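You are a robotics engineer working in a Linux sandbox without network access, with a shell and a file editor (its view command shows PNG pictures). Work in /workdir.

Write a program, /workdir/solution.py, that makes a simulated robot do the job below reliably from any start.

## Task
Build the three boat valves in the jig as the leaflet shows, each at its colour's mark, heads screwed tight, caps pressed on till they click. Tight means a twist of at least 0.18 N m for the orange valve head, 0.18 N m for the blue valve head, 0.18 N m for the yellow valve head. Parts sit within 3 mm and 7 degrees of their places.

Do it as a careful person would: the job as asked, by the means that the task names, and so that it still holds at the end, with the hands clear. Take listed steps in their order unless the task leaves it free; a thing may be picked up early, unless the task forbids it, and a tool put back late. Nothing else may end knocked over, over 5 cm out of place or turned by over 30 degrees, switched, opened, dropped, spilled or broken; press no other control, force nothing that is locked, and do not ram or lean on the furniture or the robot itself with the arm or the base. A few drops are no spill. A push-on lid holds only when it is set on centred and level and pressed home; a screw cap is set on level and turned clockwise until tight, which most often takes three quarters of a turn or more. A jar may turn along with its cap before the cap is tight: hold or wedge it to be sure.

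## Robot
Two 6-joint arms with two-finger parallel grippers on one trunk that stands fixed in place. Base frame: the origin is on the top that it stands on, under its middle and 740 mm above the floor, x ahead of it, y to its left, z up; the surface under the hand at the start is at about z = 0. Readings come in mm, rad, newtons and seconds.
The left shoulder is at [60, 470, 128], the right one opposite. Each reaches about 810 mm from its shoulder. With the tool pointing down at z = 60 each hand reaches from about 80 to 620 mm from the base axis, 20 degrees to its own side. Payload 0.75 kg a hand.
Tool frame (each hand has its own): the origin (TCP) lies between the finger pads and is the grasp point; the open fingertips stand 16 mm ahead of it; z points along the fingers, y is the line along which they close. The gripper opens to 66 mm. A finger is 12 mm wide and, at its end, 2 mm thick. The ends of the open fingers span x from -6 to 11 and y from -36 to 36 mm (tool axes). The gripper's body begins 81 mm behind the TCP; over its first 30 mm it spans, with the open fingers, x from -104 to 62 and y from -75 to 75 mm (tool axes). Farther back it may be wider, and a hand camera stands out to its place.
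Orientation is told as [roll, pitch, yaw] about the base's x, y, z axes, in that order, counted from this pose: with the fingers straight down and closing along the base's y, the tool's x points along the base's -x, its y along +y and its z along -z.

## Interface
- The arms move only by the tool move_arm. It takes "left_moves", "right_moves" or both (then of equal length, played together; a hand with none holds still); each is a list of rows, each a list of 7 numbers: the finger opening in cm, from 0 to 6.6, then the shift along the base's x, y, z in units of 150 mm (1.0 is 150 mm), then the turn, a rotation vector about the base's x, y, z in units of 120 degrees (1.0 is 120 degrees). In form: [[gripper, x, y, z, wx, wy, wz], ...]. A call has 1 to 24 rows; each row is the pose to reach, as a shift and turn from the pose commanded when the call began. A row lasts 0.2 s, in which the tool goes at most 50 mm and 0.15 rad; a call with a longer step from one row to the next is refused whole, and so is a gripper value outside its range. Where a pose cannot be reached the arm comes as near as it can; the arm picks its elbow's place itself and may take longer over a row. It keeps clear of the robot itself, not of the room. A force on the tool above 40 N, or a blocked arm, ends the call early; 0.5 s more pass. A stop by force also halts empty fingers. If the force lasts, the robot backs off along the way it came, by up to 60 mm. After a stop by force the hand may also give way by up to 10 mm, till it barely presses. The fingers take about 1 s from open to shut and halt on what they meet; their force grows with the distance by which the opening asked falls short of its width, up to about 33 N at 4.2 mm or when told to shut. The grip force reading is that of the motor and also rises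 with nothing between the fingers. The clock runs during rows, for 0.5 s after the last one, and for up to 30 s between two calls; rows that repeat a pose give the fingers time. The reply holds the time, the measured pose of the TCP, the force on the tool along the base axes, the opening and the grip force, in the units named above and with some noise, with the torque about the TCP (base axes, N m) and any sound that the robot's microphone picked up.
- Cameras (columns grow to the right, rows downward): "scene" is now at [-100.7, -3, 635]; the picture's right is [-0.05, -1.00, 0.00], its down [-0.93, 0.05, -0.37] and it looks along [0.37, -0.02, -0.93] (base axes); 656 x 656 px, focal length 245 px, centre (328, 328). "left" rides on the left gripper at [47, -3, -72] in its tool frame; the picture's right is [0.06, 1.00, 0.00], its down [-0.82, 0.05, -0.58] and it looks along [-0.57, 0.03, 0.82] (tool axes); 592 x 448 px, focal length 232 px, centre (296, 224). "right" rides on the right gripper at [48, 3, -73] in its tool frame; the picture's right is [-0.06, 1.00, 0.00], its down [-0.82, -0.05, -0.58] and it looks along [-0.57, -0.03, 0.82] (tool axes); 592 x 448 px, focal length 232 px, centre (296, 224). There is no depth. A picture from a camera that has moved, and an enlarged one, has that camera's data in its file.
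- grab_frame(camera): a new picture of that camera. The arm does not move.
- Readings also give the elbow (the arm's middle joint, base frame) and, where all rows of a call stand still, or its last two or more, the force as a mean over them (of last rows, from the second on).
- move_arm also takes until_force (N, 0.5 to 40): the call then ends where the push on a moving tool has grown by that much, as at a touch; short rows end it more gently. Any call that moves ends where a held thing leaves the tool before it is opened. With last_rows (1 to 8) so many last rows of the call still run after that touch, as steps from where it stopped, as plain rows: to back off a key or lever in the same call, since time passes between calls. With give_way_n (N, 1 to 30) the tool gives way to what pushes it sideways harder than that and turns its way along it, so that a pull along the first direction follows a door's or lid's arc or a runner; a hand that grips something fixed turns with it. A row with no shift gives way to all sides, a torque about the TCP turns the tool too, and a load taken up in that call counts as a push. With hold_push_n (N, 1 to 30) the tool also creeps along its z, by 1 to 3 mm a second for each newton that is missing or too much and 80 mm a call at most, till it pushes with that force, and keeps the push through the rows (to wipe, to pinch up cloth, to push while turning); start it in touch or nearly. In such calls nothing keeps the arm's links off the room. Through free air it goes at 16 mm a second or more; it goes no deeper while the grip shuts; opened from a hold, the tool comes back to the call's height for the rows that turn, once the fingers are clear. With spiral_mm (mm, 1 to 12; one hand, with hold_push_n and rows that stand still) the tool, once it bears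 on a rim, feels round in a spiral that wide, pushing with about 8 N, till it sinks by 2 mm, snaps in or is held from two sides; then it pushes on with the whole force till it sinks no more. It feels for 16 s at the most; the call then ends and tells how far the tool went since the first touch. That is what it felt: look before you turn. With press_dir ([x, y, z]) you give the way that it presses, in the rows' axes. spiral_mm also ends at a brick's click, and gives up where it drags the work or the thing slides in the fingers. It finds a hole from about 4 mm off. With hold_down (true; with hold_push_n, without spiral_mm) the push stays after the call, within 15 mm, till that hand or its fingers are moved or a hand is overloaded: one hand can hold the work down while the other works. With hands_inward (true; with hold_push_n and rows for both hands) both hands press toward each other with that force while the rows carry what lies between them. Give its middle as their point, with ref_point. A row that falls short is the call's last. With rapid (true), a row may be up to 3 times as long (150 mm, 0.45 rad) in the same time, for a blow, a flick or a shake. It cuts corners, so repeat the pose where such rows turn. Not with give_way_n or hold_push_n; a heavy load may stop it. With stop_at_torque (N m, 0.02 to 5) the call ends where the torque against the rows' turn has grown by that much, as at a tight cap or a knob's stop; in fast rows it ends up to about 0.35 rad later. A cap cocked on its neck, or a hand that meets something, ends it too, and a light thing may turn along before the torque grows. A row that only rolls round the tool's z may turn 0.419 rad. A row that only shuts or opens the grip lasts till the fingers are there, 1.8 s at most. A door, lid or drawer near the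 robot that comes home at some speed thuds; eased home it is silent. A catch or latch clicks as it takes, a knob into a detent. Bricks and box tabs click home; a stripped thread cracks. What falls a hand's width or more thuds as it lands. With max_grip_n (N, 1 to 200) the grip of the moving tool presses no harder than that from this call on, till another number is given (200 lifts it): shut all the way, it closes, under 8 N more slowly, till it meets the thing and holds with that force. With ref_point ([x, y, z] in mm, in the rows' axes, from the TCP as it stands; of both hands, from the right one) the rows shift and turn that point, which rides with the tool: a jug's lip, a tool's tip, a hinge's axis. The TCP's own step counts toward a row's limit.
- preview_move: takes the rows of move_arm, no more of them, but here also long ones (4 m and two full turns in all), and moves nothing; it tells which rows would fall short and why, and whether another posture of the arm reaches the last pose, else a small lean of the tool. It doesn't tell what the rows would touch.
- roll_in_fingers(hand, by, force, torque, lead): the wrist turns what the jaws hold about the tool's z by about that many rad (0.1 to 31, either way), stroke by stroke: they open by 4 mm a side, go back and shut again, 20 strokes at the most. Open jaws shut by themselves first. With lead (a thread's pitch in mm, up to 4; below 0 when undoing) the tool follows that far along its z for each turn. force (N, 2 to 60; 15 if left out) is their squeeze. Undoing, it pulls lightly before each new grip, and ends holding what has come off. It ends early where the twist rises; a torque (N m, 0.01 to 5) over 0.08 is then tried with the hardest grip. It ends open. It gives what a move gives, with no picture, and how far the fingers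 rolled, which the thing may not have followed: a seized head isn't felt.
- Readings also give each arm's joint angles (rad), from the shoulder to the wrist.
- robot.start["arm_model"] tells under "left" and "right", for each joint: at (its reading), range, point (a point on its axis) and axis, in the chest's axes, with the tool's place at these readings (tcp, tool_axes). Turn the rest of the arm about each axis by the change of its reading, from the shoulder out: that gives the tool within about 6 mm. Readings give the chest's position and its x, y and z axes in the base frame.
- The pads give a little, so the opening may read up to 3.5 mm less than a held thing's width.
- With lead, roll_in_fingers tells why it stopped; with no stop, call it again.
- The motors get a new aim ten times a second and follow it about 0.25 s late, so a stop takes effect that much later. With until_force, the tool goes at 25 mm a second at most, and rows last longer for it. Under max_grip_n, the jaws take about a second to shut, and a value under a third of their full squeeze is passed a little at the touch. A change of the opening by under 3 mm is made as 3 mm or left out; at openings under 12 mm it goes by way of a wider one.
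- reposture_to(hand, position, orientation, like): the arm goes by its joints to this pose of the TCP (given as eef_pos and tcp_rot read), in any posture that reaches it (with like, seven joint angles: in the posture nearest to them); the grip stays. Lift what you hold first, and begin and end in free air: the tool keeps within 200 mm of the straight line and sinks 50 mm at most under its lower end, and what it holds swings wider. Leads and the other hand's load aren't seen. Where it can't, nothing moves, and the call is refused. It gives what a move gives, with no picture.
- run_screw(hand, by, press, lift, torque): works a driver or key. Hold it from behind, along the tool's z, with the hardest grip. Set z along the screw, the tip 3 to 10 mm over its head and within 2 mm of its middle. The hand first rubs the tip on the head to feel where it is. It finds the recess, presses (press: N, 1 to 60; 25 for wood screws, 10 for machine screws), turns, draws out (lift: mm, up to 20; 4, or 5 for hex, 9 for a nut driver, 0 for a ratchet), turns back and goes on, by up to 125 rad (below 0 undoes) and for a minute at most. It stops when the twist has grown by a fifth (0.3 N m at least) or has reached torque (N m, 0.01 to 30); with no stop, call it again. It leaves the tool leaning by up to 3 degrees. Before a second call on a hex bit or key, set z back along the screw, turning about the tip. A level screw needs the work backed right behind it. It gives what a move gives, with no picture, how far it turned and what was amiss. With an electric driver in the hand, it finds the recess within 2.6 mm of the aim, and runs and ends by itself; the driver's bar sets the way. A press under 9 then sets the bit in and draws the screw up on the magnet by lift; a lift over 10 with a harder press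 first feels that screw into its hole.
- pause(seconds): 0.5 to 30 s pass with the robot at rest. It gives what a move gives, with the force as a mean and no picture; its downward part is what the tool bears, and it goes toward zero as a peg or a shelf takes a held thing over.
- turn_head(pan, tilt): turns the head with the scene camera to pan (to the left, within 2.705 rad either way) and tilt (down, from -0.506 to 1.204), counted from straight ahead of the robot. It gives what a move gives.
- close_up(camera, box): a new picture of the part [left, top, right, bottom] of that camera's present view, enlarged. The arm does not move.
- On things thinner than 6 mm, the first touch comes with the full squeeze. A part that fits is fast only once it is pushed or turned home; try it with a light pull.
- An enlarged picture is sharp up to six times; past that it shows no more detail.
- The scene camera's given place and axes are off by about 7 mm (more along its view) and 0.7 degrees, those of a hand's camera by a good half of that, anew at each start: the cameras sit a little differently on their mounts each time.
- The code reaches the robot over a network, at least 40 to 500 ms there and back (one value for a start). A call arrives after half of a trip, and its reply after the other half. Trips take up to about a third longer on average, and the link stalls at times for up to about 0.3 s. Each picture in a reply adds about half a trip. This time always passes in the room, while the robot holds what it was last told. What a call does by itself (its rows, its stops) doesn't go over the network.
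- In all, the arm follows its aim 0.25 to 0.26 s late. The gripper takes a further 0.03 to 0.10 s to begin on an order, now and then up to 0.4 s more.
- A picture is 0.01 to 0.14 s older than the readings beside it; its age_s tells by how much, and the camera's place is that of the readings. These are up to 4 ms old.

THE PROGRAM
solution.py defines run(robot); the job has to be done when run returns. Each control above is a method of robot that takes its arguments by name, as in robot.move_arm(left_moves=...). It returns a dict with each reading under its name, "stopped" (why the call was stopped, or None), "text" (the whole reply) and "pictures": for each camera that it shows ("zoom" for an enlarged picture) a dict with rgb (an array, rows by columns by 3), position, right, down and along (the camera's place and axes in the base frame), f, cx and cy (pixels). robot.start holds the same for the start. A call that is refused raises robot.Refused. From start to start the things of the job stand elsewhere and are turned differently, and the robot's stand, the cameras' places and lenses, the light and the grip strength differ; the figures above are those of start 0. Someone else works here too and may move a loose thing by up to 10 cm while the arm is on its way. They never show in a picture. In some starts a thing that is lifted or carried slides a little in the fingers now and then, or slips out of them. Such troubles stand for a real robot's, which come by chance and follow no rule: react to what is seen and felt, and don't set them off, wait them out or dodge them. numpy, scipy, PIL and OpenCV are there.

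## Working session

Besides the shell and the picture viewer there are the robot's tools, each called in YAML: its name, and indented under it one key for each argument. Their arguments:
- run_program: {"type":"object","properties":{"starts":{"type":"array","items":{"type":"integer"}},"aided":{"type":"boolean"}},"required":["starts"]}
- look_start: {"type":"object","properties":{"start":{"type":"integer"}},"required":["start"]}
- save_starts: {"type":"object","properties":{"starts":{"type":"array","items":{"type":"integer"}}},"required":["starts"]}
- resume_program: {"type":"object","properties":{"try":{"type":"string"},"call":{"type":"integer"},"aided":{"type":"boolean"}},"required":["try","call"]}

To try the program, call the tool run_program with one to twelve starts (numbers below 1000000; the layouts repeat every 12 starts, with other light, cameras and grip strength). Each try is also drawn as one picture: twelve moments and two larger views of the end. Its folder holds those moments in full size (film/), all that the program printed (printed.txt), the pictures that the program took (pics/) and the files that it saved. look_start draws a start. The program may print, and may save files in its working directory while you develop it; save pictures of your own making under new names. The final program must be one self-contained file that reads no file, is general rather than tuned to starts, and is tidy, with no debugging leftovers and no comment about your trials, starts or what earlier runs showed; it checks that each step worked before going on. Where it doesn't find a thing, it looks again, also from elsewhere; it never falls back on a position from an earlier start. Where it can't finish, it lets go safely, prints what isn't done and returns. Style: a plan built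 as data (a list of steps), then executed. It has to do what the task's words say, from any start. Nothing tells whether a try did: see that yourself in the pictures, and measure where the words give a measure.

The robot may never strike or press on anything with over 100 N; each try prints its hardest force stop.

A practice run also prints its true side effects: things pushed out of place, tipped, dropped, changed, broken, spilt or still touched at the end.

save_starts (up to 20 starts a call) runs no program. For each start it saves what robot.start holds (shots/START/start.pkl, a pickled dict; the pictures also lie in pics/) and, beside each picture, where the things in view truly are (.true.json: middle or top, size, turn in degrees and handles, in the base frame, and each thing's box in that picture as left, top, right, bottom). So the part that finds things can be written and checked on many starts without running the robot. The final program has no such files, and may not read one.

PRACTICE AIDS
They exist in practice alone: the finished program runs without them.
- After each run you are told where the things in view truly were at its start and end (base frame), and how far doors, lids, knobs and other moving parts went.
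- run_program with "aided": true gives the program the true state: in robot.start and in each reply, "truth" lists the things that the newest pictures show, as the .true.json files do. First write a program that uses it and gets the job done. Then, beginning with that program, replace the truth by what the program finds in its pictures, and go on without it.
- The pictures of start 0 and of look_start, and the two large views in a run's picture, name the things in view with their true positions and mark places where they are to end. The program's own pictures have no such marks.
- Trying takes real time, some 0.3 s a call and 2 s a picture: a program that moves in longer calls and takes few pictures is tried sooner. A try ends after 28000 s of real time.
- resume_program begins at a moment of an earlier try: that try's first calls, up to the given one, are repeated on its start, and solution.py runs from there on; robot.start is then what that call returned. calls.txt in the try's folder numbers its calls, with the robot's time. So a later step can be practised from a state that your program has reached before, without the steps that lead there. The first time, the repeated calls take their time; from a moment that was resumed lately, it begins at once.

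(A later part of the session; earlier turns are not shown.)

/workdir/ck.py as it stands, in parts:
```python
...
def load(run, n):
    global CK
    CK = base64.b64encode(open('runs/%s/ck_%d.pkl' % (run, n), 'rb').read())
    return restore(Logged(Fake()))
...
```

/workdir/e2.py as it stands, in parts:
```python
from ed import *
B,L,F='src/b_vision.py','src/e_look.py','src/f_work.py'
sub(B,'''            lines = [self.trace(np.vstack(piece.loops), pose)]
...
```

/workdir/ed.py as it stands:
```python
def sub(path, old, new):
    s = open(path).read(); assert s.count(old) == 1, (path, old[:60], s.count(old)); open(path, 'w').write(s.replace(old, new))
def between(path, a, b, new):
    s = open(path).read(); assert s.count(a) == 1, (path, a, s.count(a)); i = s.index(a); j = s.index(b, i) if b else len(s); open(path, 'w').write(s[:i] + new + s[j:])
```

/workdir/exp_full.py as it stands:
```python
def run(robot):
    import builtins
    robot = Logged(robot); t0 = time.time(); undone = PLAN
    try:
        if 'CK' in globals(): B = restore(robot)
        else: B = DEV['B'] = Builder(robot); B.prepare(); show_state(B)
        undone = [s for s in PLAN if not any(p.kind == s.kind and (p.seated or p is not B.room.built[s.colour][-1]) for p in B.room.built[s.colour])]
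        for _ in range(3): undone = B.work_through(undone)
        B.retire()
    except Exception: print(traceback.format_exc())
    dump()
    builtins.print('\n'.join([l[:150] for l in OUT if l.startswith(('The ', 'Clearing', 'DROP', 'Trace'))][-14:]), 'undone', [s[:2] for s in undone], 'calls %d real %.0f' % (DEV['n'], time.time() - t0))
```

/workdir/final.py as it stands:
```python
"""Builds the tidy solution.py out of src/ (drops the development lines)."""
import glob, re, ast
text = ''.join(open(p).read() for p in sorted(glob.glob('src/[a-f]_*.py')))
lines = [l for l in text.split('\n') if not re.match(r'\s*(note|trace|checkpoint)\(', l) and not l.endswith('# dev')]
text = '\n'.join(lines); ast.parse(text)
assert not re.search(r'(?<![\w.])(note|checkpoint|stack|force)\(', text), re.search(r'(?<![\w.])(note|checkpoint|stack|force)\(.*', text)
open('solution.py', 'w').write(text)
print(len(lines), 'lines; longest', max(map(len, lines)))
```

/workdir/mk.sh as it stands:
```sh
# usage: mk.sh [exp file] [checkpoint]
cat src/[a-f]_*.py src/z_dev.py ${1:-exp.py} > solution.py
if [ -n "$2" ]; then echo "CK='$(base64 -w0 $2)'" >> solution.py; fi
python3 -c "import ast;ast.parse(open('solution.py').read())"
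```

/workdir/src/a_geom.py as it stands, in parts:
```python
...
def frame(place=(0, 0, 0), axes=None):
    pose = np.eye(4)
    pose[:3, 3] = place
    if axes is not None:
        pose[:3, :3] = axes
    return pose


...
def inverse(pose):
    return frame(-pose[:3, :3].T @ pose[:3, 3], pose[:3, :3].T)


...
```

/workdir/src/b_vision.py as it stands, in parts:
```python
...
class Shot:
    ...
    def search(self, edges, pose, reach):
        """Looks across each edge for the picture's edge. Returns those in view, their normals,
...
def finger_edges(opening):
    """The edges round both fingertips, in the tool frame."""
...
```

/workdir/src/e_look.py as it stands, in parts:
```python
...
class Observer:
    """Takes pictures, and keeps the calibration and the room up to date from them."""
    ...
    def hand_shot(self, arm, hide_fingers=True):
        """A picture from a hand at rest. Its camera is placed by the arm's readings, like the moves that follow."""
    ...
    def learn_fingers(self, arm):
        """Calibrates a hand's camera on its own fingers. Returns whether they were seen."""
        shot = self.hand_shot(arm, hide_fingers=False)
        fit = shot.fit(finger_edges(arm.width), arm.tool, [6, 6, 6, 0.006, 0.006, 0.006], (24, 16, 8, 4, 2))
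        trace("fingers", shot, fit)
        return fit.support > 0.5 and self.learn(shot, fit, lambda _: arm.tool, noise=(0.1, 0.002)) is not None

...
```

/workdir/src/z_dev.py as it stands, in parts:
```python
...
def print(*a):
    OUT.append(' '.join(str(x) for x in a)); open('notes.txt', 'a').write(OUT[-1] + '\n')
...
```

```bash
cd /workdir && python3 - <<'E'
from PIL import Image
ims = [Image.open('runs/045_start214/t%03d.jpg' % k) for k in (2, 3, 5, 4)]
W, H = ims[0].size
m = Image.new('RGB', (2 * W, 2 * H))
for i, im in enumerate(ims): m.paste(im, (i % 2 * W, i // 2 * H))
m.save('m214.png')
E
sed -n '/^TIP_FRONT/,$p' src/a_geom.py; sed -n '/    def fit/,/    def silhouette/p' src/b_vision.py; sed -n '/    def find_edges/,/^$/p' src/b_vision.py; grep -h "fingers sup" runs/0{38,42,43,45}*/notes.txt | awk '{print $5}' | sort | uniq -c
```

```text
TIP_FRONT, TIP_BACK = np.array([7.8, 0.0, 16.7]), np.array([-1.6, -0.2, 16.3])
TIP_THICK = np.array([0.0, 2.35, 0.0])
EDGE_FRONT, EDGE_BACK = np.array([0.21, 0.408, -1.0]), np.array([-0.373, 0.106, -1.0])
TIP_AHEAD = 16.5
    def fit(self, thing, guess, doubt, reaches=(10, 6, 3, 2), start=None, known=0):
        """Fits a thing (its pieces or its edges) to the picture. doubt is how far its pose may be
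        from the guess: three shifts and three turns in its own axes. known is the weight of an earlier fit."""
        pose = guess if start is None else start
        prior = np.diag(1 / np.asarray(doubt, float) ** 2) + known
        weight, support, count = np.zeros((6, 6)), 0.0, 0
        for reach in reaches:
            edges = thing if isinstance(thing, Edges) else self.edges(thing, pose)
            if len(edges.points) < 8:
                break
            in_view, out, pixels, found = self.search(edges, pose, reach)
            count = int(in_view.sum())
            if found.sum() < 8:
                return Fit(pose, 0.0, count, np.zeros((6, 6)))
            points, out, pixels = edges.points[found], out[found], pixels[found]
            for _ in range(5):
                relative = inverse(self.camera) @ pose
                local = carry(relative, points)
                miss = ((self.project(points, pose) - pixels) * out).sum(1)
                pull = np.c_[out, -(out * local[:, :2]).sum(1) / local[:, 2]] * (self.focal / local[:, 2:])
                pull = pull @ relative[:3, :3]
                slopes = np.c_[pull, np.cross(points, pull)]
                trust = 1 / (1 + (miss / (0.25 * reach)) ** 2) / max(1.0, 0.3 * reach) ** 2
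                weight = slopes.T @ (slopes * trust[:, None])
                drift = change_of(inverse(guess) @ pose)
                pose = pose @ nudge(-np.linalg.solve(weight + prior, slopes.T @ (trust * miss) + prior @ drift))
            support = float((np.abs(miss) < 1.0).sum() / max(count, 1))
        return Fit(pose, support, count, weight)

    def match(self, kind, colour, pose, span):
        """Slides a part's silhouette over the picture by up to span pixels. Returns how well it
        covers its colour at best (up to 1), and the pose for that."""
        pieces = part_pieces(kind, colour)
        pixels = np.vstack([self.outline(piece, pose) for piece, _ in pieces])
        rim = max(2, int(round(3.5 * self.scale_at(pose[:3, 3]))))
        corner = np.floor(pixels.min(0)).astype(int) - rim - 1
        size = np.ceil(pixels.max(0)).astype(int) + rim + 1 - corner
        if size.max() > 500:
            return 0.0, pose
        inside = self.silhouette(pieces, pose, corner, size, see_through=kind == "seal")
        around = cv2.dilate(inside, cv2.getStructuringElement(cv2.MORPH_ELLIPSE, (2 * rim + 1,) * 2)) - inside
        move = np.float32([[1, 0, span - corner[0]], [0, 1, span - corner[1]]])
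        clear, own = (cv2.warpAffine(image, move, tuple(size + 2 * span), flags=cv2.INTER_NEAREST)
                      for image in (self.clear.astype(np.float32), self.masks[colour] * self.clear))

        def share(image, region):
            return cv2.matchTemplate(image, region.astype(np.float32), cv2.TM_CCORR) / max(region.sum(), 1)
        seen = share(clear, inside)
        score = share(own, inside) / np.maximum(seen, 0.05) - np.maximum(1 - seen / 0.6, 0)
        score -= share(own, around) / np.maximum(share(clear, around), 0.3)
        _, best, _, spot = cv2.minMaxLoc(score)
        middle = carry(pose, (0, 0, HEIGHT[kind] / 2))
        shift = self.on_level(self.project(middle) + spot - span, middle[2]) - middle
        return best, frame(shift) @ pose

    def match_turned(self, kind, colour, pose, span):
        """The best match of a standing part at any turn, which only a base shows."""
        spins = np.arange(0, 180, 15) * DEG if kind == "base" else [0.0]
        return max((self.match(kind, colour, pose @ upright(0, 0, 0, spin), span) for spin in spins),
                   key=lambda result: result[0])

    def patches(self, colour, height):
        """The places, at a height, of those patches of a colour that may be parts, and their sizes in mm."""
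        mask = cv2.morphologyEx(np.uint8(self.masks[colour] * self.clear > 0.6), cv2.MORPH_OPEN, np.ones((2, 2)))
        _, _, boxes, middles = cv2.connectedComponentsWithStats(mask)
        found = []
        for box, middle in zip(boxes[1:], middles[1:]):
            place = self.on_level(middle + 0.5, height)
            scale = self.scale_at(place)
            if 180 < box[4] / scale ** 2 < 12000 and max(box[2:4]) / scale < 220:
                found.append((place, max(box[2:4]) / scale))
        return found

    def table_share(self, place, radius):
        """How much of a ring round a place shows the table."""
        pixels = self.project(circle(radius, 0) + (*place, 0))
        clear = self.sample(self.clear, pixels) > 0
        return self.sample(self.masks["table"], pixels)[clear].sum() / max(clear.sum(), 12)

    def standing_parts(self, kinds, colour, wanted):
        """Parts of one colour that stand on the table where wanted(place) allows,
        as (score, kind, pose), the best first."""
        found = []
        for place, size in self.patches(colour, HEIGHT[kinds[0]] / 3):
            scale = self.scale_at(place)
            for kind in kinds if wanted(place[:2]) else ():
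                span = int(max(size / 2 - 0.5 * RADIUS[kind], 6) * scale) + 2
                _, pose = self.match(kind, colour, upright(*place[:2]), span)
                score, pose = self.match_turned(kind, colour, on_table(pose), int(5 * scale) + 2)
                if score > 0.55 and self.table_share(pose[:2, 3], RADIUS[kind] + 14) > 0.4:
                    found.append((score, kind, pose))
        return distinct(found)

    def crowds(self, colour, near, radius):
        """The places round a point where there is enough of a colour for a part of this radius, the densest first."""
        grid = np.moveaxis(np.mgrid[-110:111:2.0, -110:111:2.0, 20:21], 0, -1)[:, :, 0] + (*near[:2], 0)
        seen = self.sample(self.masks[colour] * self.clear, self.project(grid))
        dense = cv2.GaussianBlur(seen, (0, 0), 0.38 * radius)
        peaks = (dense == cv2.dilate(dense, np.ones((11, 11)))) & (dense > 0.08)
        return grid[peaks][np.argsort(-dense[peaks])][:6]

    def lying_guesses(self, kind, colour, place, floors):
        """The likeliest poses of a part that shows at a place, if it may lie anyhow on one of these floors,
        as (score, pose) pairs."""
        pixel, span, guesses = self.project(place), int((0.6 * RADIUS[kind] + 6) * self.scale_at(place)), []
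        for axes in attitudes(kind):
            cloud = part_points(kind) @ axes.T
            for floor in floors:
                middle = self.on_level(pixel, floor + cloud[:, 2].mean() - cloud[:, 2].min())
                guesses.append(self.match(kind, colour, frame(middle - cloud.mean(0), axes), span))
        return [guess for guess in sorted(guesses, key=lambda guess: -guess[0]) if guess[0] > 0.15]


def evidence(fit):
    """How much speaks for a fit: the edge points that were found, less half of those that were not."""
    return fit.count * (1.5 * fit.support - 0.5)


def attitudes(kind):
    """Turns that sample the ways in which a part may lie."""
    tilts = np.array([20, 40, 60] if kind == "seal" else [20, 45, 70, 90, 110, 135]) * DEG
    spins = np.arange(0, 180, 30) * DEG if kind == "base" else [0]
    ways = [(0, 0)] + [(way, tilt) for tilt in tilts for way in np.arange(0, 360, 30) * DEG]
    ways += [(0, np.pi)] if kind != "seal" else []
    return [Rotation.from_euler("ZYZ", (way, tilt, spin)).as_matrix() for way, tilt in ways for spin in spins]


def distinct(found):
    """The best of those finds that claim the same spot."""
    kept = []
    for score, kind, pose in sorted(found, key=lambda find: -find[0]):
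        if all(apart(pose, other) > 0.7 * (RADIUS[kind] + RADIUS[name]) for _, name, other in kept):
            kept.append((score, kind, pose))
    return kept


def camera_of(picture):
    axes = np.c_[picture["right"], picture["down"], picture["along"]]
    return frame(picture["position"], Rotation.from_matrix(axes).as_matrix())


def finger_edges(opening):
    """The edges round both fingertips, in the tool frame."""
    back = np.linspace(4, 30, 12)[:, None]
    points = np.vstack([TIP_FRONT + TIP_THICK + back * EDGE_FRONT,
                        TIP_FRONT + np.linspace(0.2, 0.8, 8)[:, None] * (TIP_BACK - TIP_FRONT),
                        TIP_BACK + back * EDGE_BACK]) + (0, opening / 2, 0)
    ways = np.repeat([-EDGE_FRONT, TIP_BACK - TIP_FRONT, EDGE_BACK], (12, 8, 12), axis=0)
    mirror = np.array([1, -1, 1])
    return Edges(np.vstack([points, points * mirror]), np.vstack([ways, -ways * mirror]), np.full(64, "black"))


def finger_outlines(opening):
    """Loops in the tool frame that cover the two fingers as the hand's camera sees them."""
    knuckle = TIP_FRONT + TIP_THICK + 48 * EDGE_FRONT
    heel = TIP_BACK + 100 * EDGE_BACK
    loop = np.array([TIP_BACK, TIP_FRONT, TIP_FRONT + TIP_THICK, knuckle, knuckle + (2, 150, 0),
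                     heel + (0, 150, 0), heel]) + (0, opening / 2, 0)
    return loop, loop * (1, -1, 1)


def marks_in(shot):
    """A first pose of the jig, and where each colour's pocket lies along it, from its three marks."""
    spots = {}
    for colour in COLOURS:
        mask = (shot.masks[colour] * shot.clear).astype(np.uint8)
        spots[colour] = []
        for contour in cv2.findContours(mask, cv2.RETR_EXTERNAL, cv2.CHAIN_APPROX_SIMPLE)[0]:
            middle, sides, _ = cv2.minAreaRect(shot.on_level(contour[:, 0] + 0.5, JIG_TOP)[:, :2].astype(np.float32))
            if 35 < max(sides) < 62 and 5 < min(sides) < 21:
                spots[colour].append(np.array(middle))
    rows = [(a, b, c) for a in spots[COLOURS[0]] for b in spots[COLOURS[1]] for c in spots[COLOURS[2]]]
    for row in rows:
        middle = np.mean(row, axis=0)
        way = max(row, key=lambda spot: np.linalg.norm(spot - middle)) - middle
        poses = [upright(*middle, 0, np.arctan2(-way[0], way[1]) + half) @ frame((-MARK_X, 0, 0))
                 for half in (0, np.pi)]
        pose = max(poses, key=lambda pose: shot.sample(shot.masks["dark"], shot.project(
            rectangle(-MARK_X, 0, 3, 130, JIG_TOP), pose)).mean())
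        local = carry(inverse(pose), np.c_[row, np.zeros(3)])
        slots = np.round(local[:, 1] / POCKET_PITCH) * POCKET_PITCH
        if len(set(slots)) == 3 and np.abs(local[:, :2] - np.c_[np.full(3, MARK_X), slots]).max() < 10:
            return pose, dict(zip(COLOURS, slots))
    return None


def table_ends(shot):
    """The middle of the leaflet's foot, as a pose whose x points behind it (or None),
    and the x at which the table's back rail stands."""
    x, y = np.meshgrid(np.arange(300, 900, 3.0), np.arange(-600, 600, 5.0))
    pixels = shot.project(np.stack([x, y, 0 * x], -1))
    table, white = (shot.sample(shot.masks[name], pixels) for name in ("table", "white"))
    table = cv2.blur(table, (5, 1)) > 0.6
    ends = np.where(table.any(1), x.shape[1] - table[:, ::-1].argmax(1), 0).clip(0, x.shape[1] - 8)
    rows = np.arange(len(ends))
    points = np.c_[x[rows, ends], y[:, 0]]
    pale = np.mean([white[rows, ends + k] for k in range(2, 8)], axis=0) > 0.4
    foot, best = points[pale & (ends > 0)], []
    for slope in np.arange(-0.4, 0.4, 0.01):
        depth = foot[:, 0] - slope * foot[:, 1]
        best = max([best] + [foot[np.abs(depth - level) < 5] for level in depth[::8]], key=len)
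    rail = np.quantile(points[:, 0], 0.8) - 10
    if len(best) < 30:
        return None, rail
    slope, depth = np.polyfit(best[:, 1], best[:, 0], 1)
    middle = np.quantile(best[:, 1], (0.03, 0.97)).mean()
    return upright(depth + slope * middle, middle, 0, -np.arctan(slope)), rail


def jig_near(shot, guess, pocket_of):
    """The jig's rough pose, where the camera may look up to 9 degrees off."""
    patches = {colour: rectangle(MARK_X, y, 3, 21, JIG_TOP)[::4] for colour, y in pocket_of.items()}
    patches["white"] = np.vstack([rectangle(0, y, 24, 19, JIG_FLOOR)[::4] for y in pocket_of.values()])
    patches["dark"] = rectangle(0, 0, 44, 140, JIG_TOP)
    patches["table"] = rectangle(0, 0, *(JIG_HALF + 12), 0)
    swings = np.arange(-0.16, 0.161, 0.0125)
    relative = inverse(shot.camera) @ guess
    poses = [shot.camera @ frame(axes=turn((a, b, 0))) @ relative for a in swings for b in swings]
    score = 0
    for colour, points in patches.items():
        pixels = np.array([shot.project(points, pose) for pose in poses])
        score = score + shot.sample((shot.masks[colour] - 0.4) * shot.clear, pixels).sum(1)
    return poses[np.argmax(score)]
      1 0.22
      1 0.25
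      1 0.59
      3 0.95
      4 0.97
     10 0.98
     39 1.00
```

View /workdir/m214.png

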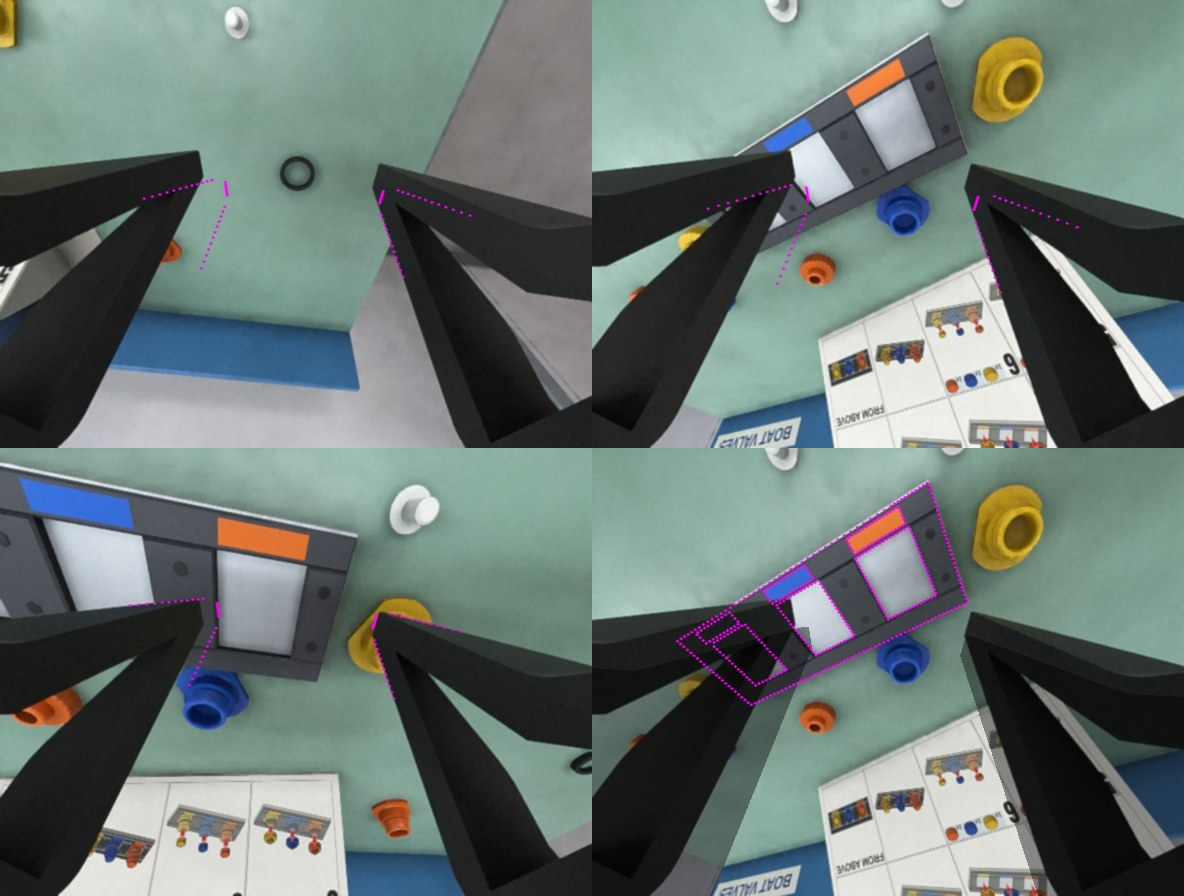

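```bash
cd /workdir && python3 - <<'E'
from ed import sub
sub('src/e_look.py', '''        shot = self.hand_shot(arm, hide_fingers=False)
        fit = shot.fit(finger_edges(arm.width), arm.tool, [6, 6, 6, 0.006, 0.006, 0.006], (24, 16, 8, 4, 2))
        trace("fingers", shot, fit)
        return fit.support > 0.5 and''', '''        shot = self.hand_shot(arm, hide_fingers=False)
        fit = fingers_in(shot, arm.tool, arm.width)
        trace("fingers", shot, fit)
        return fit.support > 0.75 and''')
sub('src/b_vision.py', '''def finger_outlines(opening):
''', '''def fingers_in(shot, tool, opening):
    """The best fit of the fingers in a hand's shot, where the camera may sit some 20 mm off its given place."""
    edges, doubt = finger_edges(opening), [8, 8, 8, 0.006, 0.006, 0.006]
    shifts = np.mgrid[-16:17:8, -16:17:8, -12:13:12].reshape(3, -1).T
    return max((shot.fit(edges, tool, doubt, (16, 8, 4, 2, 2), tool @ frame(shift)) for shift in shifts), key=evidence)


def finger_outlines(opening):
''')
E
ls shots | tr '\n' ' '
cat > t_fing.py <<'E'
import pickle, sys, glob, time, numpy as np
src = ''.join(open(f).read() for f in sorted(glob.glob('src/[a-f]_*.py')))
def note(*a): pass
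def trace(*a): pass
exec(src)
np.set_printoptions(precision=1, suppress=True, linewidth=200)
rows = []
for f in sorted(glob.glob('shots/*/start.pkl')) + sorted(glob.glob('runs/045*/start.pkl')):
    start = pickle.load(open(f, 'rb'))
    class R:
        def grab_frame(s, camera): return start
    robot = R(); robot.start = start
    O = Observer(robot); O.calibration.jig_place[:2] = 270, 0
    for arm in O.arms:
        shot = O.hand_shot(arm, hide_fingers=False)
        t0 = time.time(); fit = fingers_in(shot, arm.tool, arm.width); dt = time.time() - t0
        old = shot.fit(finger_edges(arm.width), arm.tool, [6, 6, 6, 0.006, 0.006, 0.006], (24, 16, 8, 4, 2))
        ok = O.learn_fingers(arm)
        off = (inverse(arm.tool) @ fit.pose)[:3, 3]
        rows.append((round(fit.support, 2), round(old.support, 2), f.split('/')[1], arm.side, off, round(float(np.linalg.norm(off)), 1), round(float(np.linalg.norm(fit.pose[:3, 3] - old.pose[:3, 3])), 2), ok, round(dt, 2)))
print(len(rows), 'all ok', sum(r[7] for r in rows))
print('lowest new'); [print(r) for r in sorted(rows, key=lambda r: r[0])[:8]]
print('lowest old'); [print(r) for r in sorted(rows, key=lambda r: r[1])[:6]]
print('largest'); [print(r) for r in sorted(rows, key=lambda r: -r[5])[:6]]
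print('differs'); [print(r) for r in sorted(rows, key=lambda r: -r[6])[:8]]
print('sd', np.std([r[4] for r in rows], 0))
E
```

```text
0 1 10 11 2 3 4 5 6 7 8 9 
```

save_starts:
  starts: [1000,1001,1002,1003,1004,1005,1006,1007,1008,1009,1010,1011,1012,1013,1014,1015,1016,1017,1018,1019]

```text
shots/1000: start.pkl, pics/000_scene.true.json, pics/000_right.true.json, pics/000_left.true.json
shots/1001: start.pkl, pics/000_scene.true.json, pics/000_right.true.json, pics/000_left.true.json
shots/1002: start.pkl, pics/000_scene.true.json, pics/000_right.true.json, pics/000_left.true.json
shots/1003: start.pkl, pics/000_scene.true.json, pics/000_right.true.json, pics/000_left.true.json
shots/1004: start.pkl, pics/000_scene.true.json, pics/000_right.true.json, pics/000_left.true.json
shots/1005: start.pkl, pics/000_scene.true.json, pics/000_right.true.json, pics/000_left.true.json
shots/1006: start.pkl, pics/000_scene.true.json, pics/000_right.true.json, pics/000_left.true.json
shots/1007: start.pkl, pics/000_scene.true.json, pics/000_right.true.json, pics/000_left.true.json
shots/1008: start.pkl, pics/000_scene.true.json, pics/000_right.true.json, pics/000_left.true.json
shots/1009: start.pkl, pics/000_scene.true.json, pics/000_right.true.json, pics/000_left.true.json
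shots/1010: start.pkl, pics/000_scene.true.json, pics/000_right.true.json, pics/000_left.true.json
shots/1011: start.pkl, pics/000_scene.true.json, pics/000_right.true.json, pics/000_left.true.json
shots/1012: start.pkl, pics/000_scene.true.json, pics/000_right.true.json, pics/000_left.true.json
shots/1013: start.pkl, pics/000_scene.true.json, pics/000_right.true.json, pics/000_left.true.json
shots/1014: start.pkl, pics/000_scene.true.json, pics/000_right.true.json, pics/000_left.true.json
shots/1015: start.pkl, pics/000_scene.true.json, pics/000_right.true.json, pics/000_left.true.json
shots/1016: start.pkl, pics/000_scene.true.json, pics/000_right.true.json, pics/000_left.true.json
shots/1017: start.pkl, pics/000_scene.true.json, pics/000_right.true.json, pics/000_left.true.json
shots/1018: start.pkl, pics/000_scene.true.json, pics/000_right.true.json, pics/000_left.true.json
shots/1019: start.pkl, pics/000_scene.true.json, pics/000_right.true.json, pics/000_left.true.json
```

save_starts:
  starts: [1020,1021,1022,1023,1024,1025,1026,1027,1028,1029,1030,1031,1032,1033,1034,1035,1036,1037,1038,1039]

```text
shots/1020: start.pkl, pics/000_scene.true.json, pics/000_right.true.json, pics/000_left.true.json
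shots/1021: start.pkl, pics/000_scene.true.json, pics/000_right.true.json, pics/000_left.true.json
shots/1022: start.pkl, pics/000_scene.true.json, pics/000_right.true.json, pics/000_left.true.json
shots/1023: start.pkl, pics/000_scene.true.json, pics/000_right.true.json, pics/000_left.true.json
shots/1024: start.pkl, pics/000_scene.true.json, pics/000_right.true.json, pics/000_left.true.json
shots/1025: start.pkl, pics/000_scene.true.json, pics/000_right.true.json, pics/000_left.true.json
shots/1026: start.pkl, pics/000_scene.true.json, pics/000_right.true.json, pics/000_left.true.json
shots/1027: start.pkl, pics/000_scene.true.json, pics/000_right.true.json, pics/000_left.true.json
shots/1028: start.pkl, pics/000_scene.true.json, pics/000_right.true.json, pics/000_left.true.json
shots/1029: start.pkl, pics/000_scene.true.json, pics/000_right.true.json, pics/000_left.true.json
shots/1030: start.pkl, pics/000_scene.true.json, pics/000_right.true.json, pics/000_left.true.json
shots/1031: start.pkl, pics/000_scene.true.json, pics/000_right.true.json, pics/000_left.true.json
shots/1032: start.pkl, pics/000_scene.true.json, pics/000_right.true.json, pics/000_left.true.json
shots/1033: start.pkl, pics/000_scene.true.json, pics/000_right.true.json, pics/000_left.true.json
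shots/1034: start.pkl, pics/000_scene.true.json, pics/000_right.true.json, pics/000_left.true.json
shots/1035: start.pkl, pics/000_scene.true.json, pics/000_right.true.json, pics/000_left.true.json
shots/1036: start.pkl, pics/000_scene.true.json, pics/000_right.true.json, pics/000_left.true.json
shots/1037: start.pkl, pics/000_scene.true.json, pics/000_right.true.json, pics/000_left.true.json
shots/1038: start.pkl, pics/000_scene.true.json, pics/000_right.true.json, pics/000_left.true.json
shots/1039: start.pkl, pics/000_scene.true.json, pics/000_right.true.json, pics/000_left.true.json
```

```bash
cd /workdir && python3 t_fing.py
```

```text
128 all ok 128
lowest new
(0.94, 0.94, '1026', 'right', array([ 2.9, -3.3,  5.8]), 7.3, 0.03, True, 0.33)
(0.95, 0.95, '1004', 'left', array([ 1.9, -0.6,  0.7]), 2.1, 0.01, True, 0.34)
(0.95, 0.95, '3', 'left', array([ 4.5, -1.7, -7. ]), 8.5, 0.04, True, 0.36)
(0.95, 0.95, '045_start212', 'left', array([ 4.6, -4.7, -4.3]), 7.8, 0.02, True, 0.34)
(0.97, 0.95, '1008', 'right', array([ 7. ,  0.4, -2.6]), 7.5, 0.02, True, 0.34)
(0.97, 0.97, '1016', 'left', array([-1.9, -3.7,  0.8]), 4.2, 0.03, True, 0.32)
(0.97, 0.97, '1023', 'left', array([ 0.8, -3.5,  1.3]), 3.8, 0.04, True, 0.35)
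(0.97, 0.95, '1025', 'left', array([-3.5, -1.9,  1.8]), 4.3, 0.01, True, 0.29)
lowest old
(1.0, 0.2, '045_start214', 'left', array([12.6, -3. , -5.2]), 14.0, 14.31, True, 0.32)
(0.94, 0.94, '1026', 'right', array([ 2.9, -3.3,  5.8]), 7.3, 0.03, True, 0.33)
(0.95, 0.95, '1004', 'left', array([ 1.9, -0.6,  0.7]), 2.1, 0.01, True, 0.34)
(0.97, 0.95, '1008', 'right', array([ 7. ,  0.4, -2.6]), 7.5, 0.02, True, 0.34)
(0.97, 0.95, '1025', 'left', array([-3.5, -1.9,  1.8]), 4.3, 0.01, True, 0.29)
(0.97, 0.95, '1036', 'left', array([ 2.3,  2.9, -3.2]), 4.9, 0.02, True, 0.34)
largest
(1.0, 0.2, '045_start214', 'left', array([12.6, -3. , -5.2]), 14.0, 14.31, True, 0.32)
(0.97, 0.97, '1028', 'right', array([-7.6,  2.2, 11. ]), 13.6, 0.03, True, 0.29)
(0.98, 0.98, '1001', 'left', array([-11.8,  -1.2,   6. ]), 13.3, 0.01, True, 0.25)
(1.0, 1.0, '4', 'right', array([-5.1,  1.4, 11.1]), 12.3, 0.02, True, 0.32)
(1.0, 1.0, '1034', 'right', array([-9.1,  1.8,  6.4]), 11.3, 0.01, True, 0.28)
(1.0, 1.0, '1006', 'left', array([ 6.7,  4.9, -7.3]), 11.0, 0.02, True, 0.31)
differs
(1.0, 0.2, '045_start214', 'left', array([12.6, -3. , -5.2]), 14.0, 14.31, True, 0.32)
(1.0, 1.0, '1014', 'right', array([-0.9, -1.6,  0.3]), 1.9, 0.08, True, 0.32)
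(1.0, 1.0, '2', 'left', array([ 1.1, -7. , -3.6]), 7.9, 0.07, True, 0.31)
(1.0, 1.0, '1005', 'left', array([-4.4, -0.4, -1.4]), 4.7, 0.06, True, 0.31)
(1.0, 1.0, '1017', 'right', array([-1.9, -2.5,  1.3]), 3.4, 0.06, True, 0.3)
(1.0, 1.0, '045_start220', 'right', array([-0.4,  0.3,  2.8]), 2.8, 0.06, True, 0.32)
(1.0, 1.0, '1003', 'right', array([-4.3,  2.5,  3.4]), 6.0, 0.05, True, 0.3)
(0.97, 0.97, '1023', 'left', array([ 0.8, -3.5,  1.3]), 3.8, 0.04, True, 0.35)
sd [3.8 2.6 4.4]
```

```bash
cd /workdir && sh mk.sh exp_full.py
```

```text
(no output)
```

run_program:
  starts: [214,1028,1001,1034,1006,1026]
  aided: true

```text
start 214: the program ran to its end; ended at 1833 s after 1275 calls; force stops 0; side effects: none; picture: runs/048_start214/film.png
truly, at the start (base frame, mm): orange valve base middle [566.0, 274.0, 17.0], turned -59.0 degrees; white poppet middle [260.0, 398.0, 13.0], turned 147.0 degrees; black seal middle [157.0, 343.0, 4.0], turned 152.0 degrees; blue valve base middle [360.0, 9.0, 17.0], turned 117.0 degrees; white poppet middle [146.0, 6.0, 13.0], turned 65.0 degrees; black seal middle [72.0, 234.0, 4.0], turned 23.0 degrees; yellow valve base middle [282.0, 150.0, 17.0], turned 65.0 degrees; white poppet middle [199.0, 128.0, 13.0], turned 31.0 degrees; black seal middle [405.0, 480.0, 4.0], turned -105.0 degrees; orange valve head middle [390.0, -140.0, 14.0], turned -179.0 degrees; orange dust cap middle [313.0, -414.0, 8.0], turned -6.0 degrees; blue valve head middle [46.0, -229.0, 14.0], turned 133.0 degrees; blue dust cap middle [377.0, -320.0, 8.0], turned 37.0 degrees; yellow valve head middle [281.0, -245.0, 14.0], turned 105.0 degrees; yellow dust cap middle [214.0, -415.0, 8.0], turned -96.0 degrees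; leaflet middle [602.0, -31.0, 133.0], turned -81.0 degrees
truly, at the end (base frame, mm): orange valve base middle [271.0, 44.0, 30.0], turned -90.0 degrees; black seal middle [270.0, 45.0, 35.0], turned 153.0 degrees; blue valve base middle [270.0, -50.0, 30.0], turned 90.0 degrees; black seal middle [269.0, -51.0, 35.0], turned -32.0 degrees; yellow valve base middle [271.0, -145.0, 30.0], turned 89.0 degrees; black seal middle [270.0, -146.0, 35.0], turned 146.0 degrees; orange valve head middle [271.0, 44.0, 53.0], turned -141.0 degrees; orange dust cap middle [271.0, 44.0, 63.0], turned 69.0 degrees; blue valve head middle [270.0, -50.0, 53.0], turned 99.0 degrees; blue dust cap middle [270.0, -50.0, 63.0], turned 69.0 degrees; yellow valve head middle [271.0, -145.0, 53.0], turned 99.0 degrees; yellow dust cap middle [271.0, -145.0, 63.0], turned -50.0 degrees
 undone [] calls 1275 real 2112

start 1028: the program ran to its end; ended at 1913 s after 1340 calls; force stops 0; side effects: none; picture: runs/048_start1028/film.png
truly, at the start (base frame, mm): orange valve base middle [381.0, 403.0, 17.0], turned 173.0 degrees; white poppet middle [296.0, 124.0, 13.0], turned -118.0 degrees; black seal middle [-43.0, 215.0, 4.0], turned -61.0 degrees; blue valve base middle [146.0, 114.0, 17.0], turned 141.0 degrees; white poppet middle [140.0, 243.0, 13.0], turned 97.0 degrees; black seal middle [225.0, 415.0, 4.0], turned 92.0 degrees; yellow valve base middle [307.0, -88.0, 17.0], turned 176.0 degrees; white poppet middle [201.0, 343.0, 13.0], turned -19.0 degrees; black seal middle [413.0, 213.0, 4.0], turned 21.0 degrees; orange valve head middle [323.0, -263.0, 14.0], turned -159.0 degrees; orange dust cap middle [193.0, -502.0, 8.0], turned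 -56.0 degrees; blue valve head middle [58.0, -265.0, 14.0], turned -152.0 degrees; blue dust cap middle [228.0, -321.0, 8.0], turned -101.0 degrees; yellow valve head middle [142.0, -308.0, 14.0], turned -103.0 degrees; yellow dust cap middle [190.0, -384.0, 8.0], turned -4.0 degrees; leaflet middle [508.0, -144.0, 133.0], turned -82.0 degrees
truly, at the end (base frame, mm): orange valve base middle [170.0, -5.0, 30.0], turned 89.0 degrees; white poppet middle [170.0, -6.0, 46.0], turned -134.0 degrees; blue valve base middle [170.0, -100.0, 30.0], turned 89.0 degrees; white poppet middle [170.0, -100.0, 46.0], turned 109.0 degrees; black seal middle [170.0, -196.0, 35.0], turned 14.0 degrees; yellow valve base middle [170.0, -196.0, 30.0], turned -90.0 degrees; white poppet middle [169.0, -195.0, 46.0], turned -26.0 degrees; black seal middle [170.0, -100.0, 35.0], turned -15.0 degrees; orange valve head middle [170.0, -5.0, 53.0], turned -135.0 degrees; orange dust cap middle [170.0, -5.0, 63.0], turned 35.0 degrees; blue valve head middle [170.0, -100.0, 53.0], turned -172.0 degrees; blue dust cap middle [170.0, -100.0, 63.0], turned -71.0 degrees; yellow valve head middle [170.0, -196.0, 53.0], turned -94.0 degrees; yellow dust cap middle [170.0, -196.0, 63.0], turned 42.0 degrees; leaflet middle [508.0, -144.0, 133.0], turned -82.0 degrees
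 undone [] calls 1340 real 2261

start 1001: the program ran to its end; ended at 2276 s after 1350 calls; force stops 0; side effects: none; picture: runs/048_start1001/film.png
truly, at the start (base frame, mm): orange valve base middle [351.0, 259.0, 17.0], turned -23.0 degrees; white poppet middle [454.0, 484.0, 13.0], turned -180.0 degrees; black seal middle [233.0, 236.0, 4.0], turned 144.0 degrees; blue valve base middle [370.0, -77.0, 17.0], turned 69.0 degrees; white poppet middle [187.0, 90.0, 13.0], turned 92.0 degrees; black seal middle [406.0, 120.0, 4.0], turned 22.0 degrees; yellow valve base middle [122.0, 6.0, 17.0], turned 98.0 degrees; white poppet middle [210.0, 168.0, 13.0], turned 119.0 degrees; black seal middle [493.0, 340.0, 4.0], turned 39.0 degrees; orange valve head middle [412.0, -170.0, 14.0], turned 41.0 degrees; orange dust cap middle [369.0, -313.0, 8.0], turned -34.0 degrees; blue valve head middle [34.0, -94.0, 14.0], turned -65.0 degrees; blue dust cap middle [487.0, -258.0, 8.0], turned -134.0 degrees; yellow valve head middle [284.0, -197.0, 14.0], turned -83.0 degrees; yellow dust cap middle [221.0, -275.0, 8.0], turned -89.0 degrees; leaflet middle [602.0, 1.0, 133.0], turned -91.0 degrees
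truly, at the end (base frame, mm): orange valve base middle [270.0, 95.0, 30.0], turned 90.0 degrees; black seal middle [270.0, 95.0, 35.0], turned 141.0 degrees; blue valve base middle [270.0, -1.0, 30.0], turned 90.0 degrees; black seal middle [270.0, -96.0, 35.0], turned -163.0 degrees; yellow valve base middle [270.0, -95.0, 30.0], turned 89.0 degrees; black seal middle [270.0, 0.0, 35.0], turned -18.0 degrees; orange valve head middle [270.0, 95.0, 53.0], turned 36.0 degrees; orange dust cap middle [270.0, 95.0, 63.0], turned 24.0 degrees; blue valve head middle [270.0, -1.0, 53.0], turned -101.0 degrees; blue dust cap middle [270.0, -1.0, 63.0], turned -59.0 degrees; yellow valve head middle [270.0, -95.0, 53.0], turned -90.0 degrees; yellow dust cap middle [270.0, -95.0, 63.0], turned -74.0 degrees
The orange valve's base, attempt 1: the orange base has slid in the fingers
The yellow valve's base, attempt 1: the yellow base is not where it was
The yellow valve's seal, attempt 1: the fingers missed the black seal undone [] calls 1350 real 2606

start 1034: the program ran to its end; ended at 1620 s after 1241 calls; force stops 0; side effects: none; picture: runs/048_start1034/film.png
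truly, at the start (base frame, mm): orange valve base middle [382.0, 276.0, 17.0], turned -100.0 degrees; white poppet middle [399.0, 415.0, 13.0], turned 161.0 degrees; black seal middle [91.0, -32.0, 4.0], turned 149.0 degrees; blue valve base middle [383.0, -41.0, 17.0], turned -83.0 degrees; white poppet middle [234.0, 326.0, 13.0], turned -1.0 degrees; black seal middle [204.0, 264.0, 4.0], turned -75.0 degrees; yellow valve base middle [358.0, 77.0, 17.0], turned 100.0 degrees; white poppet middle [141.0, 133.0, 13.0], turned -99.0 degrees; black seal middle [203.0, 485.0, 4.0], turned 132.0 degrees; orange valve head middle [412.0, -151.0, 14.0], turned -31.0 degrees; orange dust cap middle [360.0, -398.0, 8.0], turned 108.0 degrees; blue valve head middle [191.0, -181.0, 14.0], turned 107.0 degrees; blue dust cap middle [587.0, -304.0, 8.0], turned 35.0 degrees; yellow valve head middle [420.0, -252.0, 14.0], turned -90.0 degrees; yellow dust cap middle [164.0, -334.0, 8.0], turned -152.0 degrees; leaflet middle [602.0, -10.0, 133.0], turned -84.0 degrees
truly, at the end (base frame, mm): orange valve base middle [270.0, 95.0, 30.0], turned -90.0 degrees; black seal middle [270.0, -95.0, 35.0], turned 121.0 degrees; blue valve base middle [271.0, 1.0, 30.0], turned -90.0 degrees; black seal middle [271.0, 1.0, 35.0], turned -91.0 degrees; yellow valve base middle [270.0, -95.0, 30.0], turned 89.0 degrees; black seal middle [270.0, 96.0, 35.0], turned 9.0 degrees; orange valve head middle [270.0, 95.0, 53.0], turned -35.0 degrees; orange dust cap middle [270.0, 95.0, 63.0], turned -162.0 degrees; blue valve head middle [271.0, 1.0, 53.0], turned 104.0 degrees; blue dust cap middle [271.0, 1.0, 63.0], turned -160.0 degrees; yellow valve head middle [270.0, -95.0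, 53.0], turned -68.0 degrees; yellow dust cap middle [270.0, -95.0, 63.0], turned -153.0 degrees
 undone [] calls 1241 real 1930

start 1006: the program ran to its end; ended at 1722 s after 1318 calls; force stops 0; side effects: none; picture: runs/048_start1006/film.png
truly, at the start (base frame, mm): orange valve base middle [566.0, 274.0, 17.0], turned -59.0 degrees; white poppet middle [260.0, 398.0, 13.0], turned 147.0 degrees; black seal middle [157.0, 343.0, 4.0], turned 152.0 degrees; blue valve base middle [360.0, 9.0, 17.0], turned 117.0 degrees; white poppet middle [146.0, 6.0, 13.0], turned 65.0 degrees; black seal middle [72.0, 234.0, 4.0], turned 23.0 degrees; yellow valve base middle [282.0, 150.0, 17.0], turned 65.0 degrees; white poppet middle [199.0, 128.0, 13.0], turned 31.0 degrees; black seal middle [405.0, 480.0, 4.0], turned -105.0 degrees; orange valve head middle [390.0, -140.0, 14.0], turned -179.0 degrees; orange dust cap middle [313.0, -414.0, 8.0], turned -6.0 degrees; blue valve head middle [46.0, -229.0, 14.0], turned 133.0 degrees; blue dust cap middle [377.0, -320.0, 8.0], turned 37.0 degrees; yellow valve head middle [281.0, -245.0, 14.0], turned 105.0 degrees; yellow dust cap middle [214.0, -415.0, 8.0], turned -96.0 degrees; leaflet middle [602.0, -31.0, 133.0], turned -81.0 degrees
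truly, at the end (base frame, mm): orange valve base middle [270.0, 45.0, 30.0], turned -91.0 degrees; black seal middle [270.0, 45.0, 35.0], turned 151.0 degrees; blue valve base middle [270.0, -50.0, 30.0], turned 90.0 degrees; black seal middle [270.0, -50.0, 35.0], turned -41.0 degrees; yellow valve base middle [270.0, -145.0, 30.0], turned 89.0 degrees; black seal middle [270.0, -146.0, 35.0], turned 148.0 degrees; orange valve head middle [270.0, 45.0, 53.0], turned -125.0 degrees; orange dust cap middle [270.0, 45.0, 63.0], turned 69.0 degrees; blue valve head middle [270.0, -50.0, 53.0], turned 98.0 degrees; blue dust cap middle [270.0, -50.0, 63.0], turned 70.0 degrees; yellow valve head middle [270.0, -145.0, 53.0], turned 100.0 degrees; yellow dust cap middle [270.0, -145.0, 63.0], turned -48.0 degrees
The yellow valve's poppet, attempt 1: the white poppet is not where it was undone [] calls 1318 real 1996

start 1026: the program ran to its end; ended at 1725 s after 1291 calls; force stops 0; side effects: none; picture: runs/048_start1026/film.png
truly, at the start (base frame, mm): orange valve base middle [162.0, -8.0, 17.0], turned 168.0 degrees; white poppet middle [93.0, 50.0, 13.0], turned -37.0 degrees; black seal middle [218.0, 313.0, 4.0], turned 16.0 degrees; blue valve base middle [363.0, 84.0, 17.0], turned -155.0 degrees; white poppet middle [444.0, 42.0, 13.0], turned -129.0 degrees; black seal middle [290.0, 469.0, 4.0], turned -115.0 degrees; yellow valve base middle [157.0, 227.0, 17.0], turned 176.0 degrees; white poppet middle [489.0, 325.0, 13.0], turned -138.0 degrees; black seal middle [429.0, 366.0, 4.0], turned -92.0 degrees; orange valve head middle [397.0, -51.0, 14.0], turned 42.0 degrees; orange dust cap middle [279.0, -303.0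, 8.0], turned -80.0 degrees; blue valve head middle [77.0, -120.0, 14.0], turned -69.0 degrees; blue dust cap middle [463.0, -301.0, 8.0], turned 121.0 degrees; yellow valve head middle [216.0, -262.0, 14.0], turned -88.0 degrees; yellow dust cap middle [365.0, -341.0, 8.0], turned 101.0 degrees; leaflet middle [621.0, 26.0, 133.0], turned -93.0 degrees
truly, at the end (base frame, mm): orange valve base middle [271.0, 95.0, 30.0], turned -91.0 degrees; black seal middle [271.0, 96.0, 35.0], turned -1.0 degrees; blue valve base middle [269.0, -1.0, 30.0], turned -90.0 degrees; black seal middle [270.0, 0.0, 35.0], turned 171.0 degrees; yellow valve base middle [270.0, -96.0, 30.0], turned 90.0 degrees; black seal middle [271.0, -96.0, 35.0], turned -123.0 degrees; orange valve head middle [271.0, 95.0, 53.0], turned 33.0 degrees; orange dust cap middle [271.0, 95.0, 63.0], turned -38.0 degrees; blue valve head middle [269.0, -1.0, 53.0], turned -41.0 degrees; blue dust cap middle [269.0, -1.0, 63.0], turned 166.0 degrees; yellow valve head middle [270.0, -96.0, 53.0], turned -94.0 degrees; yellow dust cap middle [270.0, -96.0, 63.0], turned 131.0 degrees
The yellow valve's seal, attempt 1: the black seal has slid in the fingers
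The blue valve's head, attempt 1: the blue head has slid in the fingers undone [] calls 1291 real 2052
```

```bash
cd /workdir && grep -B12 -A3 "fingers missed" runs/048_start1001/notes.txt | cut -c1-210; python3 - <<'E'
import glob, re, numpy as np
peaks = []
for f in glob.glob('runs/04[58]*/notes.txt'):
    last = None
    for l in open(f):
        m = re.search(r'tighten (\S+) (\S+) (\S+) ', l)
        if m: last = float(m[2]) - float(m[3])
        elif '===== ' in l and last is not None: peaks.append(last); last = None
print(len(peaks), 'final twist over idle: min %.2f max %.2f' % (min(peaks), max(peaks)))
off = [list(map(float, re.search(r'jig off \[(.*)\]', l)[1].split()))[:2] for f in glob.glob('runs/04[58]*/notes.txt') for l in open(f) if 'jig off' in l]
old = [list(map(float, re.search(r'jig off \[(.*)\]', l)[1].split()))[:2] for f in glob.glob('runs/038*/notes.txt') for l in open(f) if 'jig off' in l]
print('jig off rms new', np.sqrt(np.mean(np.square(off))).round(2), 'old', np.sqrt(np.mean(np.square(old))).round(2))
E
```

```text
[532] #92 top black seal sup 0.84 n 80 [266.95  -0.83  32.65] yaw 89.8 tilt 7.3 TRUE [270.0, -1.0, 35.0] yaw -18.0 tilt 0 err [-3.46 -0.13  1.62]
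[532] top [-0.21  0.2  19.44] [('poppet', [270.0, 0.0, 46.0], 121.0, 0), ('base', [270.0, -1.0, 30.0], 90.0, 0), ('seal', [270.0, -1.0, 35.0], -18.0, 0)]
[532] ===== seal yellow
[532] travel left 23 1
[534] preview 
[534] fetch black seal right False slant 32
[534] travel right 19 3
[537] #93 0.71 black seal sup 1.00 n 121 [401.41 122.54   0.6 ] yaw 0.0 tilt 0.8 TRUE [406.0, 120.0, 4.0] yaw 22.0 tilt 0 err [-4.56  2.59  0.6 ]
[539] #94 0.89 black seal sup 0.99 n 116 [401.73 122.83  -0.75] yaw 0.0 tilt 0.8 TRUE [406.0, 120.0, 4.0] yaw 22.0 tilt 0 err [-4.23  2.87 -0.75]
[545] press 9.5/0/-2/1.0 9.1/0/-2/2.2 6.3/0/-1/1.8 5.0/0/-2/0.4 -1.7/0/-0/2.0
[555] press 12.8/0/0/1.5 10.6/0/-1/0.9 10.2/0/-0/0.4 7.4/0/0/0.9 7.0/0/0/0.9 5.6/0/0/0.6 5.1/0/1/1.0 0.3/0/-0/1.3
[557] gripped 0.0 0.0
The yellow valve's seal, attempt 1: the fingers missed the black seal
[559] travel right 39 3
[564] survey [('yellow head', [281.0, -197.0], 0.95), ('orange head', [408.0, -170.0], 0.95), ('yellow cap', [217.0, -274.0], 0.93), ('orange cap', [366.0, -313.0], 0.92), ('blue cap', [484.0, -257.0], 0.91), (
[564] patches [('white', -120, 580), ('white', -100, 580), ('white', -20, -40), ('white', 0, 40), ('white', 40, 0)]
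51 final twist over idle: min 0.30 max 0.51
jig off rms new 0.56 old 0.62
```

```bash
cd /workdir && python3 final.py && python3 t_names.py; cp solution.py old/solution_049.py; diff old/solution_041.py solution.py; grep -n "note(\|trace(\|checkpoint\|truth\|open(\|pickle\|# dev" solution.py
```

```text
1967 lines; longest 120
undefined top kind
undefined top shape
undefined top colour
undefined top jobs
undefined top finish
437a438,443
>     def match_turned(self, kind, colour, pose, span):
>         """The best match of a standing part at any turn, which only a base shows."""
>         spins = np.arange(0, 180, 15) * DEG if kind == "base" else [0.0]
>         return max((self.match(kind, colour, pose @ upright(0, 0, 0, spin), span) for spin in spins),
>                    key=lambda result: result[0])
> 
465,467c471
<                 yaws = np.arange(0, 180, 15) * DEG if kind == "base" else [0.0]
<                 score, pose = max((self.match(kind, colour, upright(*pose[:2, 3], 0, yaw), int(5 * scale) + 2)
<                                    for yaw in yaws), key=lambda result: result[0])
---
>                 score, pose = self.match_turned(kind, colour, on_table(pose), int(5 * scale) + 2)
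530a535,541
> def fingers_in(shot, tool, opening):
>     """The best fit of the fingers in a hand's shot, where the camera may sit some 20 mm off its given place."""
>     edges, doubt = finger_edges(opening), [8, 8, 8, 0.006, 0.006, 0.006]
>     shifts = np.mgrid[-16:17:8, -16:17:8, -12:13:12].reshape(3, -1).T
>     return max((shot.fit(edges, tool, doubt, (16, 8, 4, 2, 2), tool @ frame(shift)) for shift in shifts), key=evidence)
> 
> 
798c809,814
<         self.slide(lifted(self.tool, height), rests=2)
---
>         """Lifts the tool straight up, or as far as a stretched arm can."""
>         for share in (1.0, 0.75, 0.5, 0.25):
>             goal = lifted(self.tool, share * height)
>             posture = self.solve(goal, self.joints + self.offsets)
>             if posture is not None and posture[2] > STRAIGHTEST_ELBOW - 0.08:
>                 return self.slide(goal, rests=2)
1096,1098c1112,1113
<         picture = self.robot.grab_frame(camera=arm.side)["pictures"][arm.side]
<         joints = arm.solve(camera_of(picture) @ inverse(arm.mount), arm.joints)
<         arm.joints = joints = arm.joints if joints is None else joints
---
>         """A picture from a hand at rest. Its camera is placed by the arm's readings, like the moves that follow."""
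>         picture, joints = self.robot.grab_frame(camera=arm.side)["pictures"][arm.side], arm.joints
1126,1127c1141,1142
<         fit = shot.fit(finger_edges(arm.width), arm.tool, [6, 6, 6, 0.006, 0.006, 0.006], (24, 16, 8, 4, 2))
<         return fit.support > 0.5 and self.learn(shot, fit, lambda _: arm.tool, noise=(0.1, 0.002)) is not None
---
>         fit = fingers_in(shot, arm.tool, arm.width)
>         return fit.support > 0.75 and self.learn(shot, fit, lambda _: arm.tool, noise=(0.1, 0.002)) is not None
1209c1224
<         score, pose = shot.match(part.kind, part.colour, part.pose, int(18 * shot.scale_at(part.pose[:3, 3])))
---
>         score, pose = shot.match_turned(part.kind, part.colour, part.pose, int(18 * shot.scale_at(part.pose[:3, 3])))
1358c1373
<     lost, side_seen = None, 0.0
---
>     lost, side_seen, tried = None, 0.0, ()
1437a1453,1461
>     def choose_anew(self, arm, options, *terms, **more):
>         """Like choose, but shuns the poses that the present step has tried already."""
>         def repeats(tool):
>             return sum(apart(tool, other) < 30 and np.linalg.norm(gap(tool, other)[3:]) < 0.7 for other in self.tried)
>         best = self.choose(arm, [(cost + 4 * repeats(tool), tool) for cost, tool in options], *terms, **more)
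>         if best is not None:
>             self.tried += (best,)
>         return best
> 
1617c1641
<                 grip = self.choose(arm, grips_on(part, most_lean), opening_for(kind), [part])
---
>                 grip = self.choose_anew(arm, grips_on(part, most_lean), opening_for(kind), [part])
1659c1683
<         over = self.choose(arm, options, opening_for(kind), self.room.built[colour], hover=28 + SAG)
---
>         over = self.choose_anew(arm, options, opening_for(kind), self.room.built[colour], hover=28 + SAG)
1881c1905
<         built, askew = self.room.built[step.colour], False
---
>         built, askew, self.tried = self.room.built[step.colour], False, ()
315:    def trace(self, points, pose):
329:        points, ways = (np.vstack(rows) for rows in zip(*(self.trace(loop, pose) for loop in loops)))
342:            lines = [self.trace(np.vstack(piece.loops), pose)] + [self.trace_hole(hole, pose) for hole in holes]
344:                points, ways = self.trace(loop, pose)
```

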